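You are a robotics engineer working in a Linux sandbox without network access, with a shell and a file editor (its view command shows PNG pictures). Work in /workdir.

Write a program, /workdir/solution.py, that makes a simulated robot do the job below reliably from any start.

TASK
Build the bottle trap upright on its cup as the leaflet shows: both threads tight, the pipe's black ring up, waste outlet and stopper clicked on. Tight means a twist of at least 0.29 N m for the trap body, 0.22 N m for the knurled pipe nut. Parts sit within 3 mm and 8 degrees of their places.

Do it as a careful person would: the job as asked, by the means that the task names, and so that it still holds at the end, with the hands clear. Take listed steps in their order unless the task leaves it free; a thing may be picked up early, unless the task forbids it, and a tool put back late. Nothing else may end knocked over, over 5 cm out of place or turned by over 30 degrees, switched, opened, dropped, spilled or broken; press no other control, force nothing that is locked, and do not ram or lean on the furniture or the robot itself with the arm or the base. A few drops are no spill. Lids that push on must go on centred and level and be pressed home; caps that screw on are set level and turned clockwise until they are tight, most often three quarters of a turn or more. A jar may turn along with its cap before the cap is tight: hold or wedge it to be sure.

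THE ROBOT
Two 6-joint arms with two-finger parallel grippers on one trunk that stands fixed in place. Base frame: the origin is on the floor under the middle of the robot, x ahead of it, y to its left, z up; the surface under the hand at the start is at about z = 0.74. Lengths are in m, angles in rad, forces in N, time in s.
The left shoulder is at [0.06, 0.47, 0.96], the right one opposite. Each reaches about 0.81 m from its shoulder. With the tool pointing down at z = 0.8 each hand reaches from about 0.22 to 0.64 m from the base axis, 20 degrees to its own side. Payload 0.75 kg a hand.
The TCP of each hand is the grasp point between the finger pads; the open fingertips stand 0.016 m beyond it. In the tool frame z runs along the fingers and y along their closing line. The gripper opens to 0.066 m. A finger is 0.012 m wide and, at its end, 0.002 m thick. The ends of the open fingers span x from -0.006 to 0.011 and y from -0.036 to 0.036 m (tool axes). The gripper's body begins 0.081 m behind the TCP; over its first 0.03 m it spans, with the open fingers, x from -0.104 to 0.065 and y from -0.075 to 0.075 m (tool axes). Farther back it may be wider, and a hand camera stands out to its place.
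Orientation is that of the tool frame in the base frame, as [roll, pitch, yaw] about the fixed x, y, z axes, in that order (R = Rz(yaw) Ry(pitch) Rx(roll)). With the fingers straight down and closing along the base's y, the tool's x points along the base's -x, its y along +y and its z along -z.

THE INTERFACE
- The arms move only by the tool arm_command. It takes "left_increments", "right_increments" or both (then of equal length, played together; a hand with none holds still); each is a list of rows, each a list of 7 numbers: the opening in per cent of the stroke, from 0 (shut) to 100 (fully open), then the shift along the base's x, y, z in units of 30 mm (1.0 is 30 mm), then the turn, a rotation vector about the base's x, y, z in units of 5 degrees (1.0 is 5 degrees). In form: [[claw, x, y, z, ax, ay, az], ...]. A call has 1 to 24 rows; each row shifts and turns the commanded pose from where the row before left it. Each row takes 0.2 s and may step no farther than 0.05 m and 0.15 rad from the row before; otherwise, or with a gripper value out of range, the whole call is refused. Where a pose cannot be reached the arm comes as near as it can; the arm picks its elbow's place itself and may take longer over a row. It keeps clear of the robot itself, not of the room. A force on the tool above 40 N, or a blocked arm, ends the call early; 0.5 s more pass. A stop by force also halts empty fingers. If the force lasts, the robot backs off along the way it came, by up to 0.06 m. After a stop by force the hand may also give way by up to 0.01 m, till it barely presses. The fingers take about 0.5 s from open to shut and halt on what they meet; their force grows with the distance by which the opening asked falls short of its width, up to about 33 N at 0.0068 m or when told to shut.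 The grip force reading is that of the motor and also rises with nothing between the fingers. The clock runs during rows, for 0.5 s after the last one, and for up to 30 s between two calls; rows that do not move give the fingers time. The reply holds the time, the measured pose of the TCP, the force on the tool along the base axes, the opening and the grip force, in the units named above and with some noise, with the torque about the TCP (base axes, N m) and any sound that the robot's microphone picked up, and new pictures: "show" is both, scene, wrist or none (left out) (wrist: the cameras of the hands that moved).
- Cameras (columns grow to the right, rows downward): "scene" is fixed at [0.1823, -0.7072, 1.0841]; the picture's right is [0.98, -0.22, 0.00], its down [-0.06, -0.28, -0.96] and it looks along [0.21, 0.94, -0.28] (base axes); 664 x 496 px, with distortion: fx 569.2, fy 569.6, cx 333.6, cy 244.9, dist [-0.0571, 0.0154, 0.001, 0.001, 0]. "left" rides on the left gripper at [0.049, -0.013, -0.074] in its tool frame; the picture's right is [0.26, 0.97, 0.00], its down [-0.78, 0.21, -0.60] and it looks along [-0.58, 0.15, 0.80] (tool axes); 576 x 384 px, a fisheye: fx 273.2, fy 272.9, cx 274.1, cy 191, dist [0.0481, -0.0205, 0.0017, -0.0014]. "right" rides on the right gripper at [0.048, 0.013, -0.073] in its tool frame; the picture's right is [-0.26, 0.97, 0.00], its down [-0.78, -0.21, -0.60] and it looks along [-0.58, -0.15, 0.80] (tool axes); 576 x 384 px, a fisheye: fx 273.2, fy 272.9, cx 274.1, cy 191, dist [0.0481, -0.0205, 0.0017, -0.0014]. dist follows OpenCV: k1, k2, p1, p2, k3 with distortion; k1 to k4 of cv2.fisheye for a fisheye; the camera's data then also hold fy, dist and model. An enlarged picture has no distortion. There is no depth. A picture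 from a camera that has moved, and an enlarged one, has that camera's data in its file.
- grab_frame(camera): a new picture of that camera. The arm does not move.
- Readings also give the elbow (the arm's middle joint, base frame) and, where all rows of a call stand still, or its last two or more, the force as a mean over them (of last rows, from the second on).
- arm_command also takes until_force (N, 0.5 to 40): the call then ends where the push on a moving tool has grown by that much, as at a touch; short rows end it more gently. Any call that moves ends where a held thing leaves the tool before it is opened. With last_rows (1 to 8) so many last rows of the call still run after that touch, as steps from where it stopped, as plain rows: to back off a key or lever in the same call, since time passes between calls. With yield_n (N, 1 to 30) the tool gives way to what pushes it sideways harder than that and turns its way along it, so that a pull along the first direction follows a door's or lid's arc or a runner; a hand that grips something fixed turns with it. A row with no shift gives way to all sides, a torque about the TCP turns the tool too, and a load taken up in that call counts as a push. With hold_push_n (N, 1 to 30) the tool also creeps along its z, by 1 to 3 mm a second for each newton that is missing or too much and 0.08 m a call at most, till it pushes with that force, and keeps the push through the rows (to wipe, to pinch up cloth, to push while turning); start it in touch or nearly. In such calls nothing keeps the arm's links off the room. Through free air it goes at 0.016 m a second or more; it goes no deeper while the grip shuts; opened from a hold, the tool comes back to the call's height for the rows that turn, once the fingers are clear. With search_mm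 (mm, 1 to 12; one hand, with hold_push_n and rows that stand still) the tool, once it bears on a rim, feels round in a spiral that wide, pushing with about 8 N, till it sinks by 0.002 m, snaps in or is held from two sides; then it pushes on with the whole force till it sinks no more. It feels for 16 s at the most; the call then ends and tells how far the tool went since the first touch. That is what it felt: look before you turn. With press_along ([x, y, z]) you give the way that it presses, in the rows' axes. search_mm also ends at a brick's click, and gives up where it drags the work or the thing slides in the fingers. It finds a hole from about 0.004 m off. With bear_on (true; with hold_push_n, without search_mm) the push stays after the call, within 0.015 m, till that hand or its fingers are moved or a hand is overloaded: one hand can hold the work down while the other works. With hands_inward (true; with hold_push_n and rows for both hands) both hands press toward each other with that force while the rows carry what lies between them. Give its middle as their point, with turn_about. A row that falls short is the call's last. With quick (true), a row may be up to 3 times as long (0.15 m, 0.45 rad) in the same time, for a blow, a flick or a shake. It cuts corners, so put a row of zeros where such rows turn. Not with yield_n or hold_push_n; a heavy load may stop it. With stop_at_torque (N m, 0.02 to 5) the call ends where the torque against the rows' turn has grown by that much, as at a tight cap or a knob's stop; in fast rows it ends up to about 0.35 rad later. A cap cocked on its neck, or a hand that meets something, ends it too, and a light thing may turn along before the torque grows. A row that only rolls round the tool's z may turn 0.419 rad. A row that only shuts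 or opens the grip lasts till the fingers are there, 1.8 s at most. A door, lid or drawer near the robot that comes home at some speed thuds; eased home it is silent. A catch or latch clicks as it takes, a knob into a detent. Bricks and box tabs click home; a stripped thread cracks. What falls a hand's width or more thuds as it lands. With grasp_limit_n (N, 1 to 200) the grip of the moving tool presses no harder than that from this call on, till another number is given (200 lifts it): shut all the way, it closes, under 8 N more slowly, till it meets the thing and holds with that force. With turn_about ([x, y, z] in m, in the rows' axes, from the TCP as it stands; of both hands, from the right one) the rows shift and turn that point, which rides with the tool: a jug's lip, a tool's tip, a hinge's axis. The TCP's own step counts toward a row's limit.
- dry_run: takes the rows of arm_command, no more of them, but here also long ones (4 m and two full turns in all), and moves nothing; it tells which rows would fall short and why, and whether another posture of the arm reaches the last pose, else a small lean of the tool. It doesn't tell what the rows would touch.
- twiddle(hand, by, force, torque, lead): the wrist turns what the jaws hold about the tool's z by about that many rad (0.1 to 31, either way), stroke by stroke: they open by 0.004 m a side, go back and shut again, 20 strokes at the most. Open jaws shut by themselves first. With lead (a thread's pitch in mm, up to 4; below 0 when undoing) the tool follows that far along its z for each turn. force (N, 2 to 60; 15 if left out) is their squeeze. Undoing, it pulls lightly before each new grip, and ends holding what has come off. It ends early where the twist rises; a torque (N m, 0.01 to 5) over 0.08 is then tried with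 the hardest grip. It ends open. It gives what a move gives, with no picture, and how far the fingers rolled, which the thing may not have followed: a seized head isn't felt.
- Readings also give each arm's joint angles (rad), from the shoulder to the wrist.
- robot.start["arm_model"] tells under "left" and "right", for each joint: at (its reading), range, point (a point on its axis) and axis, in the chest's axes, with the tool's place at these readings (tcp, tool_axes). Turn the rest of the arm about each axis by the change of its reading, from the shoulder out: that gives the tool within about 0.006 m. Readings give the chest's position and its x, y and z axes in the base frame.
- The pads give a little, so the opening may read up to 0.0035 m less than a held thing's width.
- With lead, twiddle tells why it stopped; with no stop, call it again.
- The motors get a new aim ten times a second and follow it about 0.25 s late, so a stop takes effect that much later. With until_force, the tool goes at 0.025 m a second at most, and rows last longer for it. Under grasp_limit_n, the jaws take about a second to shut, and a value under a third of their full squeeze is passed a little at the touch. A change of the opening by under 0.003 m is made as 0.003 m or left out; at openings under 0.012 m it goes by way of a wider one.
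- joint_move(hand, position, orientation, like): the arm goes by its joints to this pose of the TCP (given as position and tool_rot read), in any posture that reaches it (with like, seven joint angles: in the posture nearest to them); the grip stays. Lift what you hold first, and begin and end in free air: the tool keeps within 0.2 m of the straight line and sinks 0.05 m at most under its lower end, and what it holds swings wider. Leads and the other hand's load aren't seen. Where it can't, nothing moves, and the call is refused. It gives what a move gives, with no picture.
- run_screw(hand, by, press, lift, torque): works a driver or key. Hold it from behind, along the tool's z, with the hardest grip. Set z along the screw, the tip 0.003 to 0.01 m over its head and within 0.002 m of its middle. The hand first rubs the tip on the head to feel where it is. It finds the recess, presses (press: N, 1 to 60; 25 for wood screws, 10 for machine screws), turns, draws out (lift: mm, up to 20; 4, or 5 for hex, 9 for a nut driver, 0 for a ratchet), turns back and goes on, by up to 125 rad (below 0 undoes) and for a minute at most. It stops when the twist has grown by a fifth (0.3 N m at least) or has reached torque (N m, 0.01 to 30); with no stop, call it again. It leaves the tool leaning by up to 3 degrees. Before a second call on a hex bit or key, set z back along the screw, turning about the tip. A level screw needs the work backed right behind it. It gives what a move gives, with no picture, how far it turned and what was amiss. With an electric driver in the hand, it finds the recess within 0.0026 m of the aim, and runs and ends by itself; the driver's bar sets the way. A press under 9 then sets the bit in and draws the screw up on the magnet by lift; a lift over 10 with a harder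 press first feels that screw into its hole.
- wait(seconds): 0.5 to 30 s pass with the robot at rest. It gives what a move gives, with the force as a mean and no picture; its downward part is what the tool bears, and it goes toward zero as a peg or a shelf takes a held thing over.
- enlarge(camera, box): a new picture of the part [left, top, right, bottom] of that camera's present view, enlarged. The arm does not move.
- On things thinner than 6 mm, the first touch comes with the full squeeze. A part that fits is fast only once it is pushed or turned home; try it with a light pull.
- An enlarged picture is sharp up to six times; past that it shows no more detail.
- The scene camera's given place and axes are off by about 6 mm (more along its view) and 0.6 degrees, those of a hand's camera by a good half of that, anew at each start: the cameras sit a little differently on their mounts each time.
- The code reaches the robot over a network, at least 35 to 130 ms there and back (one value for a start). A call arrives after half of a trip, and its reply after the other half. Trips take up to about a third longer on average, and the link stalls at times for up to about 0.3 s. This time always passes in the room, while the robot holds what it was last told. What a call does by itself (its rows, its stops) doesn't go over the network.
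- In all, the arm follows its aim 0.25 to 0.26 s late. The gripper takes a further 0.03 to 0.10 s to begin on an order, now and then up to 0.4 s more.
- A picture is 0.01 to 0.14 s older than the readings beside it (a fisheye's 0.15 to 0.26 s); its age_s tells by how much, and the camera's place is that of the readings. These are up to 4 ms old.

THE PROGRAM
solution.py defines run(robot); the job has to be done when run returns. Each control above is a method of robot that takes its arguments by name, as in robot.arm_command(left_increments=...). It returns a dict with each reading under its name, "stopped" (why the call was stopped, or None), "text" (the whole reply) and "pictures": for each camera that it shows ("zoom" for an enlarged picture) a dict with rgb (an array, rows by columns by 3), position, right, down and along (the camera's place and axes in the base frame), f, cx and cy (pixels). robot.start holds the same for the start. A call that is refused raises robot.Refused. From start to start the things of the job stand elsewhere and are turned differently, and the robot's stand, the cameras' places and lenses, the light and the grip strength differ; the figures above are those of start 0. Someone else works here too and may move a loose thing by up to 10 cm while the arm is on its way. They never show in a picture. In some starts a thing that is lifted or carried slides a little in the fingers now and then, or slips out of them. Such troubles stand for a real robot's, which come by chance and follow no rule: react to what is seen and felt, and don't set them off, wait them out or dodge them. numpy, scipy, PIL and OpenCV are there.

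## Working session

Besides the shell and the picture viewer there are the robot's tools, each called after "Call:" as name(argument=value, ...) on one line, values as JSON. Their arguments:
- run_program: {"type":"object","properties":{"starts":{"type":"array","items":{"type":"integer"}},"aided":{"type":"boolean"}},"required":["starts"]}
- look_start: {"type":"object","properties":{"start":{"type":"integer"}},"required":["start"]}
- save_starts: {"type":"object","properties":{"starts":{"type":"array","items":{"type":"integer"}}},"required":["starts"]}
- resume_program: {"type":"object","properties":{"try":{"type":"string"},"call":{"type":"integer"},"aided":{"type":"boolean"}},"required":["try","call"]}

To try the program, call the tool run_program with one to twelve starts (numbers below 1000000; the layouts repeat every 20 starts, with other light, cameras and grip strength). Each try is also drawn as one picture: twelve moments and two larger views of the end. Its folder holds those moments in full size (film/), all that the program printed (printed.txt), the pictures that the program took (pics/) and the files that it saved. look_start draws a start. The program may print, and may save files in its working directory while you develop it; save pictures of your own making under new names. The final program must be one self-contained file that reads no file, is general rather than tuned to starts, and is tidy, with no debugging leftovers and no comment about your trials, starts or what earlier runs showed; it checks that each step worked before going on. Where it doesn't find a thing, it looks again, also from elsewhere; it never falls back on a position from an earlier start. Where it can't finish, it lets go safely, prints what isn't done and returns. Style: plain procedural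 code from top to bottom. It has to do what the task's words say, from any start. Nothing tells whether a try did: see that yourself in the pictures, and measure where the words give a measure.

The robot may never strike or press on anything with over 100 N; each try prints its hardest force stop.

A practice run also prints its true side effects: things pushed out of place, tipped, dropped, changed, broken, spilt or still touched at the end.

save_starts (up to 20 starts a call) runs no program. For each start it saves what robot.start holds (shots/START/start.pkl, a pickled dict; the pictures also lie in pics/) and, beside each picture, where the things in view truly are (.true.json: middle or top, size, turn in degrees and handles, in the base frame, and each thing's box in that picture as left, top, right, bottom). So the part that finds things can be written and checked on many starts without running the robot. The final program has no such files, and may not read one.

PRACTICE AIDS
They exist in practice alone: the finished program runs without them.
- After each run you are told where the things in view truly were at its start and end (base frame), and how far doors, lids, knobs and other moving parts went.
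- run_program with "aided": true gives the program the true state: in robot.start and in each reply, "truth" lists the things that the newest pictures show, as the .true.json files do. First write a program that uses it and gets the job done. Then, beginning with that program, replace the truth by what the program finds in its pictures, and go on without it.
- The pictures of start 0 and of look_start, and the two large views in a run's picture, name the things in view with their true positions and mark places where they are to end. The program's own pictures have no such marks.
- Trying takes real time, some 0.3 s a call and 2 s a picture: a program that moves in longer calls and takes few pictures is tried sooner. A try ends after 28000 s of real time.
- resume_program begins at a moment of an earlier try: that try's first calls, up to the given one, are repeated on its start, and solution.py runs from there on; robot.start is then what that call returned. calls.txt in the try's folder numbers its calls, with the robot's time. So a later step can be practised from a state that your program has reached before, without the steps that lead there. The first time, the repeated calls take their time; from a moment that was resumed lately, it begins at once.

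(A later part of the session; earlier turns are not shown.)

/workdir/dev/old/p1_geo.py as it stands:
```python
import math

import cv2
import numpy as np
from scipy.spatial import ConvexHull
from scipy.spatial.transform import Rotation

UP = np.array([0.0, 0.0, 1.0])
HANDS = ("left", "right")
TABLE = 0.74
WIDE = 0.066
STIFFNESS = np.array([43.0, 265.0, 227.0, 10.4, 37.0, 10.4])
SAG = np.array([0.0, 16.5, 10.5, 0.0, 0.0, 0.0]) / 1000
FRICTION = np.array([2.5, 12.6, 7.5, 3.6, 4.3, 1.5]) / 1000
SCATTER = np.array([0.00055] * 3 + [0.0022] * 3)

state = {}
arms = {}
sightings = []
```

Call:
run_program(starts=[0,1,2,3,4,6,7,8,9,10,11,13], aided=true)

```text
start 0: the program ran to its end; ended at 936 s after 577 calls; force stops 0; side effects: none; picture: runs/030_start0/film.png
truly, at the start (base frame, m): trap cup middle [0.449, 0.11, 0.77], turned -66.0 degrees; cup seal middle [0.343, 0.283, 0.755], turned -103.0 degrees; inlet pipe middle [0.486, -0.089, 0.795], turned -78.0 degrees; pipe washer middle [0.409, 0.35, 0.756], turned -103.0 degrees; hair sieve middle [0.403, -0.108, 0.762], turned -78.0 degrees; trap body middle [0.51, 0.297, 0.783], turned -103.0 degrees; knurled pipe nut middle [0.32, -0.126, 0.755], turned -78.0 degrees; waste outlet middle [0.46, -0.182, 0.765], turned -78.0 degrees; mushroom stopper middle [0.368, -0.203, 0.755], turned -78.0 degrees; brown waste tray middle [0.407, -0.148, 0.745], turned -78.0 degrees; brown trap tray middle [0.434, 0.303, 0.746], turned -103.0 degrees; bottle trap leaflet middle [0.741, 0.095, 0.873], turned -85.0 degrees
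truly, at the end (base frame, m): trap cup middle [0.319, 0.083, 0.77], turned 144.0 degrees; cup seal middle [0.32, 0.083, 0.788], turned 101.0 degrees; inlet pipe middle [0.319, 0.082, 0.859], turned -68.0 degrees; pipe washer middle [0.319, 0.082, 0.869], turned -156.0 degrees; hair sieve middle [0.32, 0.083, 0.929], turned -54.0 degrees; trap body middle [0.321, 0.097, 0.828], turned 83.0 degrees; knurled pipe nut middle [0.319, 0.083, 0.866], turned -72.0 degrees; waste outlet middle [0.319, 0.082, 0.915], turned -50.0 degrees; mushroom stopper middle [0.32, 0.083, 0.948], turned -54.0 degrees; brown trap tray middle [0.434, 0.303, 0.746], turned -103.0 degrees; brown waste tray middle [0.407, -0.148, 0.745], turned -78.0 degrees
The bottle trap is built.
real 1623

start 1: the program ran to its end; ended at 1003 s after 582 calls; force stops 0; side effects: none; picture: runs/030_start1/film.png
truly, at the start (base frame, m): trap cup middle [0.39, 0.247, 0.77], turned -69.0 degrees; cup seal middle [0.297, 0.415, 0.755], turned -95.0 degrees; inlet pipe middle [0.453, 0.041, 0.795], turned -95.0 degrees; pipe washer middle [0.354, 0.491, 0.756], turned -95.0 degrees; hair sieve middle [0.368, 0.048, 0.762], turned -95.0 degrees; trap body middle [0.461, 0.452, 0.783], turned -95.0 degrees; knurled pipe nut middle [0.284, 0.056, 0.755], turned -95.0 degrees; waste outlet middle [0.401, -0.04, 0.765], turned -95.0 degrees; mushroom stopper middle [0.306, -0.031, 0.755], turned -95.0 degrees; brown waste tray middle [0.36, 0.009, 0.745], turned -95.0 degrees; brown trap tray middle [0.385, 0.448, 0.746], turned -95.0 degrees; bottle trap leaflet middle [0.681, 0.163, 0.873], turned -91.0 degrees
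truly, at the end (base frame, m): trap cup middle [0.319, 0.154, 0.77], turned 145.0 degrees; cup seal middle [0.319, 0.155, 0.788], turned 92.0 degrees; inlet pipe middle [0.318, 0.155, 0.859], turned -66.0 degrees; pipe washer middle [0.319, 0.155, 0.869], turned -128.0 degrees; hair sieve middle [0.318, 0.155, 0.929], turned -87.0 degrees; trap body middle [0.32, 0.169, 0.828], turned 84.0 degrees; knurled pipe nut middle [0.319, 0.154, 0.866], turned -92.0 degrees; waste outlet middle [0.318, 0.155, 0.915], turned -83.0 degrees; mushroom stopper middle [0.318, 0.155, 0.948], turned -87.0 degrees; brown trap tray middle [0.385, 0.448, 0.746], turned -95.0 degrees; brown waste tray middle [0.36, 0.009, 0.745], turned -95.0 degrees; bottle trap leaflet middle [0.681, 0.163, 0.873], turned -91.0 degrees
The bottle trap is built.
real 1646

start 2: the program ran to its end; ended at 980 s after 586 calls; force stops 0; side effects: none; picture: runs/030_start2/film.png
truly, at the start (base frame, m): trap cup middle [0.438, 0.161, 0.77], turned -81.0 degrees; cup seal middle [0.318, 0.302, 0.755], turned -85.0 degrees; inlet pipe middle [0.51, -0.047, 0.795], turned -91.0 degrees; pipe washer middle [0.361, 0.386, 0.756], turned -85.0 degrees; hair sieve middle [0.425, -0.046, 0.762], turned -91.0 degrees; trap body middle [0.473, 0.366, 0.783], turned -85.0 degrees; knurled pipe nut middle [0.34, -0.045, 0.755], turned -91.0 degrees; waste outlet middle [0.464, -0.131, 0.765], turned -91.0 degrees; mushroom stopper middle [0.369, -0.13, 0.755], turned -91.0 degrees; brown waste tray middle [0.419, -0.086, 0.745], turned -91.0 degrees; brown trap tray middle [0.399, 0.349, 0.746], turned -85.0 degrees; bottle trap leaflet middle [0.703, 0.066, 0.873], turned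 -81.0 degrees
truly, at the end (base frame, m): trap cup middle [0.31, 0.071, 0.77], turned 117.0 degrees; cup seal middle [0.309, 0.071, 0.788], turned 100.0 degrees; inlet pipe middle [0.309, 0.071, 0.859], turned -65.0 degrees; pipe washer middle [0.31, 0.071, 0.869], turned -109.0 degrees; hair sieve middle [0.31, 0.072, 0.929], turned -75.0 degrees; trap body middle [0.311, 0.085, 0.828], turned 85.0 degrees; knurled pipe nut middle [0.31, 0.071, 0.866], turned -94.0 degrees; waste outlet middle [0.309, 0.071, 0.915], turned -64.0 degrees; mushroom stopper middle [0.31, 0.072, 0.948], turned -73.0 degrees; brown trap tray middle [0.399, 0.349, 0.746], turned -85.0 degrees; brown waste tray middle [0.419, -0.086, 0.745], turned -91.0 degrees
The bottle trap is built.
real 1723

start 3: the program ran to its end; ended at 918 s after 570 calls; force stops 0; side effects: none; picture: runs/030_start3/film.png
truly, at the start (base frame, m): trap cup middle [0.379, 0.116, 0.77], turned -109.0 degrees; cup seal middle [0.289, 0.32, 0.755], turned -95.0 degrees; inlet pipe middle [0.465, -0.056, 0.795], turned -90.0 degrees; pipe washer middle [0.347, 0.395, 0.756], turned -95.0 degrees; hair sieve middle [0.38, -0.056, 0.762], turned -90.0 degrees; trap body middle [0.453, 0.356, 0.783], turned -95.0 degrees; knurled pipe nut middle [0.295, -0.056, 0.755], turned -90.0 degrees; waste outlet middle [0.419, -0.141, 0.765], turned -90.0 degrees; mushroom stopper middle [0.324, -0.141, 0.755], turned -90.0 degrees; brown waste tray middle [0.375, -0.096, 0.745], turned -90.0 degrees; brown trap tray middle [0.378, 0.352, 0.746], turned -95.0 degrees; bottle trap leaflet middle [0.655, 0.131, 0.873], turned -94.0 degrees
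truly, at the end (base frame, m): trap cup middle [0.318, 0.067, 0.77], turned 104.0 degrees; cup seal middle [0.318, 0.067, 0.788], turned 110.0 degrees; inlet pipe middle [0.318, 0.067, 0.859], turned -68.0 degrees; pipe washer middle [0.318, 0.067, 0.869], turned -143.0 degrees; trap body middle [0.32, 0.081, 0.828], turned 82.0 degrees; knurled pipe nut middle [0.318, 0.067, 0.866], turned -88.0 degrees; waste outlet middle [0.318, 0.067, 0.915], turned -70.0 degrees; mushroom stopper middle [0.318, 0.066, 0.948], turned -76.0 degrees; brown trap tray middle [0.378, 0.352, 0.746], turned -95.0 degrees; brown waste tray middle [0.375, -0.096, 0.745], turned -90.0 degrees; bottle trap leaflet middle [0.655, 0.131, 0.873], turned -94.0 degrees
The bottle trap is built.
real 1571

start 4: the program ran to its end; ended at 1036 s after 638 calls; force stops 0; side effects: none; picture: runs/030_start4/film.png
truly, at the start (base frame, m): trap cup middle [0.471, 0.198, 0.77], turned -105.0 degrees; cup seal middle [0.328, 0.361, 0.755], turned -90.0 degrees; inlet pipe middle [0.491, -0.02, 0.795], turned -91.0 degrees; pipe washer middle [0.378, 0.441, 0.756], turned -90.0 degrees; hair sieve middle [0.406, -0.018, 0.762], turned -91.0 degrees; trap body middle [0.488, 0.412, 0.783], turned -90.0 degrees; knurled pipe nut middle [0.321, -0.016, 0.755], turned -91.0 degrees; waste outlet middle [0.444, -0.104, 0.765], turned -91.0 degrees; mushroom stopper middle [0.349, -0.102, 0.755], turned -91.0 degrees; brown waste tray middle [0.4, -0.058, 0.745], turned -91.0 degrees
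truly, at the end (base frame, m): trap cup middle [0.323, 0.07, 0.77], turned 96.0 degrees; cup seal middle [0.324, 0.07, 0.788], turned 94.0 degrees; inlet pipe middle [0.322, 0.07, 0.859], turned -71.0 degrees; pipe washer middle [0.322, 0.07, 0.869], turned -134.0 degrees; hair sieve middle [0.323, 0.07, 0.929], turned -80.0 degrees; trap body middle [0.324, 0.084, 0.828], turned 84.0 degrees; knurled pipe nut middle [0.323, 0.07, 0.866], turned -94.0 degrees; waste outlet middle [0.322, 0.07, 0.915], turned -71.0 degrees; mushroom stopper middle [0.323, 0.07, 0.948], turned -78.0 degrees; brown trap tray middle [0.413, 0.401, 0.746], turned -90.0 degrees; brown waste tray middle [0.4, -0.058, 0.745], turned -91.0 degrees
The bottle trap is built.
real 1758

start 6: the program ran to its end; ended at 600 s after 382 calls; force stops 0; side effects: none; picture: runs/030_start6/film.png
truly, at the start (base frame, m): trap cup middle [0.371, 0.116, 0.77], turned -103.0 degrees; cup seal middle [0.292, 0.266, 0.755], turned -91.0 degrees; inlet pipe middle [0.448, -0.119, 0.795], turned -85.0 degrees; pipe washer middle [0.344, 0.345, 0.756], turned -91.0 degrees; hair sieve middle [0.363, -0.126, 0.762], turned -85.0 degrees; trap body middle [0.453, 0.314, 0.783], turned -91.0 degrees; knurled pipe nut middle [0.279, -0.134, 0.755], turned -85.0 degrees; waste outlet middle [0.41, -0.208, 0.765], turned -85.0 degrees; mushroom stopper middle [0.316, -0.216, 0.755], turned -85.0 degrees; brown waste tray middle [0.362, -0.167, 0.745], turned -85.0 degrees; brown trap tray middle [0.378, 0.305, 0.746], turned -91.0 degrees; bottle trap leaflet middle [0.676, 0.147, 0.873], turned -84.0 degrees
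truly, at the end (base frame, m): trap cup middle [0.328, 0.081, 0.77], turned 98.0 degrees; cup seal middle [0.328, 0.08, 0.788], turned 99.0 degrees; inlet pipe middle [0.328, 0.081, 0.859], turned -66.0 degrees; pipe washer middle [0.328, 0.081, 0.869], turned -127.0 degrees; hair sieve middle [0.363, -0.126, 0.762], turned -85.0 degrees; trap body middle [0.33, 0.095, 0.828], turned 84.0 degrees; knurled pipe nut middle [0.279, -0.134, 0.755], turned -85.0 degrees; waste outlet middle [0.41, -0.208, 0.765], turned -85.0 degrees; mushroom stopper middle [0.316, -0.216, 0.755], turned -85.0 degrees; brown trap tray middle [0.378, 0.305, 0.746], turned -91.0 degrees; brown waste tray middle [0.362, -0.167, 0.745], turned -85.0 degrees; bottle trap leaflet middle [0.676, 0.147, 0.873], turned -84.0 degrees
Stopped because the right arm cannot reach its goal. Not done: put on the nut, screw the nut tight, put on the outlet, click the outlet home, put in the sieve, put on the stopper, click the stopper home.
real 991

start 7: the program ran to its end; ended at 1028 s after 580 calls; force stops 0; side effects: none; picture: runs/030_start7/film.png
truly, at the start (base frame, m): trap cup middle [0.458, 0.254, 0.77], turned -92.0 degrees; cup seal middle [0.346, 0.41, 0.755], turned -91.0 degrees; inlet pipe middle [0.5, 0.055, 0.795], turned -80.0 degrees; pipe washer middle [0.398, 0.488, 0.756], turned -91.0 degrees; hair sieve middle [0.416, 0.04, 0.762], turned -80.0 degrees; trap body middle [0.507, 0.456, 0.783], turned -91.0 degrees; knurled pipe nut middle [0.333, 0.025, 0.755], turned -80.0 degrees; waste outlet middle [0.471, -0.037, 0.765], turned -80.0 degrees; mushroom stopper middle [0.377, -0.054, 0.755], turned -80.0 degrees; brown waste tray middle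 [0.418, -0.001, 0.745], turned -80.0 degrees; brown trap tray middle [0.431, 0.448, 0.746], turned -91.0 degrees; bottle trap leaflet middle [0.688, 0.265, 0.873], turned -90.0 degrees
truly, at the end (base frame, m): trap cup middle [0.32, 0.117, 0.77], turned 112.0 degrees; cup seal middle [0.32, 0.117, 0.788], turned 93.0 degrees; inlet pipe middle [0.32, 0.117, 0.859], turned -59.0 degrees; pipe washer middle [0.32, 0.117, 0.869], turned -150.0 degrees; hair sieve middle [0.321, 0.117, 0.929], turned -68.0 degrees; trap body middle [0.321, 0.131, 0.828], turned 84.0 degrees; knurled pipe nut middle [0.32, 0.117, 0.866], turned -76.0 degrees; waste outlet middle [0.32, 0.117, 0.915], turned -61.0 degrees; mushroom stopper middle [0.321, 0.117, 0.948], turned -66.0 degrees; brown trap tray middle [0.431, 0.448, 0.746], turned -91.0 degrees; brown waste tray middle [0.418, -0.001, 0.745], turned -80.0 degrees; bottle trap leaflet middle [0.688, 0.265, 0.873], turned -90.0 degrees
The bottle trap is built.
real 1683

start 8: the program ran to its end; ended at 38 s after 36 calls; force stops 0; side effects: none; picture: runs/030_start8/film.png
truly, at the start (base frame, m): trap cup middle [0.449, 0.159, 0.77], turned -89.0 degrees; cup seal middle [0.311, 0.366, 0.755], turned -95.0 degrees; inlet pipe middle [0.508, 0.012, 0.795], turned -77.0 degrees; pipe washer middle [0.367, 0.441, 0.756], turned -95.0 degrees; hair sieve middle [0.425, -0.007, 0.762], turned -77.0 degrees; trap body middle [0.474, 0.403, 0.783], turned -95.0 degrees; knurled pipe nut middle [0.342, -0.025, 0.755], turned -77.0 degrees; waste outlet middle [0.483, -0.081, 0.765], turned -77.0 degrees; mushroom stopper middle [0.39, -0.102, 0.755], turned -77.0 degrees; brown waste tray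 middle [0.429, -0.047, 0.745], turned -77.0 degrees; brown trap tray middle [0.399, 0.399, 0.746], turned -95.0 degrees; bottle trap leaflet middle [0.731, 0.2, 0.873], turned -85.0 degrees
truly, at the end (base frame, m): trap cup middle [0.449, 0.159, 0.77], turned -89.0 degrees; cup seal middle [0.311, 0.366, 0.755], turned -95.0 degrees; inlet pipe middle [0.508, 0.012, 0.795], turned -77.0 degrees; pipe washer middle [0.367, 0.441, 0.756], turned -95.0 degrees; hair sieve middle [0.425, -0.007, 0.762], turned -77.0 degrees; trap body middle [0.474, 0.403, 0.783], turned -95.0 degrees; knurled pipe nut middle [0.342, -0.025, 0.755], turned -77.0 degrees; waste outlet middle [0.483, -0.081, 0.765], turned -77.0 degrees; mushroom stopper middle [0.39, -0.102, 0.755], turned -77.0 degrees; brown trap tray middle [0.399, 0.399, 0.746], turned -95.0 degrees; brown waste tray middle [0.429, -0.047, 0.745], turned -77.0 degrees
Stopped because the seal is not to be found. Not done: find the parts, stand the cup between the arms, put on the seal, put on the body, screw the body tight, bring the trap into reach, put in the pipe, put on the washer, put on the nut, screw the nut tight, put on the outlet, click the outlet home, put in the sieve, put on the stopper, click the stopper home.
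real 110

start 9: the program ran to its end; ended at 897 s after 547 calls; force stops 0; side effects: none; picture: runs/030_start9/film.png
truly, at the start (base frame, m): trap cup middle [0.455, 0.123, 0.77], turned -110.0 degrees; cup seal middle [0.316, 0.313, 0.755], turned -90.0 degrees; inlet pipe middle [0.509, -0.081, 0.795], turned -100.0 degrees; pipe washer middle [0.367, 0.393, 0.756], turned -90.0 degrees; hair sieve middle [0.425, -0.067, 0.762], turned -100.0 degrees; trap body middle [0.477, 0.363, 0.783], turned -90.0 degrees; knurled pipe nut middle [0.341, -0.052, 0.755], turned -100.0 degrees; waste outlet middle [0.45, -0.157, 0.765], turned -100.0 degrees; mushroom stopper middle [0.356, -0.141, 0.755], turned -100.0 degrees; brown waste tray middle [0.413, -0.105, 0.745], turned -100.0 degrees; brown trap tray middle [0.402, 0.353, 0.746], turned -90.0 degrees
truly, at the end (base frame, m): trap cup middle [0.318, 0.073, 0.77], turned 91.0 degrees; cup seal middle [0.318, 0.073, 0.788], turned 100.0 degrees; inlet pipe middle [0.318, 0.074, 0.859], turned -75.0 degrees; pipe washer middle [0.318, 0.073, 0.869], turned -133.0 degrees; hair sieve middle [0.318, 0.075, 0.929], turned -82.0 degrees; trap body middle [0.32, 0.088, 0.828], turned 81.0 degrees; knurled pipe nut middle [0.318, 0.073, 0.866], turned -93.0 degrees; waste outlet middle [0.318, 0.074, 0.915], turned -73.0 degrees; mushroom stopper middle [0.318, 0.075, 0.948], turned -82.0 degrees; brown trap tray middle [0.402, 0.353, 0.746], turned -90.0 degrees; brown waste tray middle [0.413, -0.105, 0.745], turned -100.0 degrees
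The bottle trap is built.
real 1562

start 10: the program ran to its end; ended at 844 s after 509 calls; force stops 0; side effects: none; picture: runs/030_start10/film.png
truly, at the start (base frame, m): trap cup middle [0.416, 0.237, 0.77], turned -103.0 degrees; cup seal middle [0.335, 0.432, 0.755], turned -96.0 degrees; inlet pipe middle [0.518, 0.03, 0.795], turned -92.0 degrees; pipe washer middle [0.393, 0.506, 0.756], turned -96.0 degrees; hair sieve middle [0.433, 0.034, 0.762], turned -92.0 degrees; trap body middle [0.499, 0.464, 0.783], turned -96.0 degrees; knurled pipe nut middle [0.348, 0.037, 0.755], turned -92.0 degrees; waste outlet middle [0.47, -0.053, 0.765], turned -92.0 degrees; mushroom stopper middle [0.375, -0.049, 0.755], turned -92.0 degrees; brown waste tray middle [0.427, -0.006, 0.745], turned -92.0 degrees; brown trap tray middle [0.424, 0.462, 0.746], turned -96.0 degrees
truly, at the end (base frame, m): trap cup middle [0.315, 0.133, 0.77], turned 114.0 degrees; cup seal middle [0.315, 0.132, 0.788], turned 95.0 degrees; inlet pipe middle [0.315, 0.133, 0.859], turned -67.0 degrees; pipe washer middle [0.315, 0.133, 0.869], turned -160.0 degrees; trap body middle [0.316, 0.147, 0.828], turned 85.0 degrees; knurled pipe nut middle [0.315, 0.133, 0.866], turned -105.0 degrees; waste outlet middle [0.315, 0.133, 0.915], turned -76.0 degrees; mushroom stopper middle [0.316, 0.133, 0.948], turned -78.0 degrees; brown trap tray middle [0.424, 0.462, 0.746], turned -96.0 degrees; brown waste tray middle [0.427, -0.006, 0.745], turned -92.0 degrees
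The bottle trap is built.
real 1516

start 11: the program ran to its end; ended at 633 s after 338 calls; force stops 0; side effects: none; picture: runs/030_start11/film.png
truly, at the start (base frame, m): trap cup middle [0.405, 0.213, 0.77], turned -73.0 degrees; cup seal middle [0.304, 0.437, 0.755], turned -97.0 degrees; inlet pipe middle [0.463, 0.02, 0.795], turned -111.0 degrees; pipe washer middle [0.362, 0.511, 0.756], turned -97.0 degrees; hair sieve middle [0.383, 0.049, 0.762], turned -111.0 degrees; trap body middle [0.468, 0.469, 0.783], turned -97.0 degrees; knurled pipe nut middle [0.304, 0.079, 0.755], turned -111.0 degrees; waste outlet middle [0.391, -0.044, 0.765], turned -111.0 degrees; mushroom stopper middle [0.302, -0.011, 0.755], turned -111.0 degrees; brown trap tray middle [0.393, 0.467, 0.746], turned -97.0 degrees; bottle trap leaflet middle [0.685, 0.179, 0.873], turned -82.0 degrees; brown waste tray middle [0.364, 0.014, 0.745], turned -111.0 degrees
truly, at the end (base frame, m): trap cup middle [0.426, 0.234, 0.77], turned 148.0 degrees; cup seal middle [0.425, 0.233, 0.787], turned 89.0 degrees; inlet pipe middle [0.463, 0.02, 0.795], turned -111.0 degrees; pipe washer middle [0.362, 0.511, 0.756], turned -97.0 degrees; hair sieve middle [0.383, 0.049, 0.762], turned -111.0 degrees; trap body middle [0.427, 0.248, 0.828], turned 84.0 degrees; knurled pipe nut middle [0.304, 0.079, 0.755], turned -111.0 degrees; waste outlet middle [0.391, -0.044, 0.765], turned -111.0 degrees; mushroom stopper middle [0.302, -0.011, 0.755], turned -111.0 degrees; brown trap tray middle [0.393, 0.467, 0.746], turned -97.0 degrees; brown waste tray middle [0.364, 0.014, 0.745], turned -111.0 degrees; bottle trap leaflet middle [0.685, 0.179, 0.873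], turned -82.0 degrees
Stopped because the right arm cannot reach its goal. Not done: screw the body tight, bring the trap into reach, put in the pipe, put on the washer, put on the nut, screw the nut tight, put on the outlet, click the outlet home, put in the sieve, put on the stopper, click the stopper home.
real 963

start 13: the program ran to its end; ended at 958 s after 562 calls; force stops 0; side effects: none; picture: runs/030_start13/film.png
truly, at the start (base frame, m): trap cup middle [0.506, 0.132, 0.77], turned -73.0 degrees; cup seal middle [0.411, 0.3, 0.755], turned -85.0 degrees; inlet pipe middle [0.538, -0.046, 0.795], turned -80.0 degrees; pipe washer middle [0.455, 0.384, 0.756], turned -85.0 degrees; hair sieve middle [0.454, -0.06, 0.762], turned -80.0 degrees; trap body middle [0.567, 0.363, 0.783], turned -85.0 degrees; knurled pipe nut middle [0.37, -0.075, 0.755], turned -80.0 degrees; waste outlet middle [0.508, -0.137, 0.765], turned -80.0 degrees; mushroom stopper middle [0.415, -0.154, 0.755], turned -80.0 degrees; brown waste tray middle [0.456, -0.101, 0.745], turned -80.0 degrees; brown trap tray middle [0.493, 0.347, 0.746], turned -85.0 degrees
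truly, at the end (base frame, m): trap cup middle [0.321, 0.073, 0.77], turned 113.0 degrees; cup seal middle [0.321, 0.072, 0.788], turned 86.0 degrees; inlet pipe middle [0.321, 0.073, 0.859], turned -67.0 degrees; pipe washer middle [0.321, 0.073, 0.869], turned -129.0 degrees; hair sieve middle [0.32, 0.073, 0.929], turned -60.0 degrees; trap body middle [0.323, 0.087, 0.828], turned 84.0 degrees; knurled pipe nut middle [0.321, 0.073, 0.866], turned -69.0 degrees; waste outlet middle [0.321, 0.073, 0.915], turned -54.0 degrees; mushroom stopper middle [0.32, 0.073, 0.948], turned -62.0 degrees; brown trap tray middle [0.493, 0.347, 0.746], turned -85.0 degrees; brown waste tray middle [0.456, -0.101, 0.745], turned -80.0 degrees
The bottle trap is built.
real 1668
```

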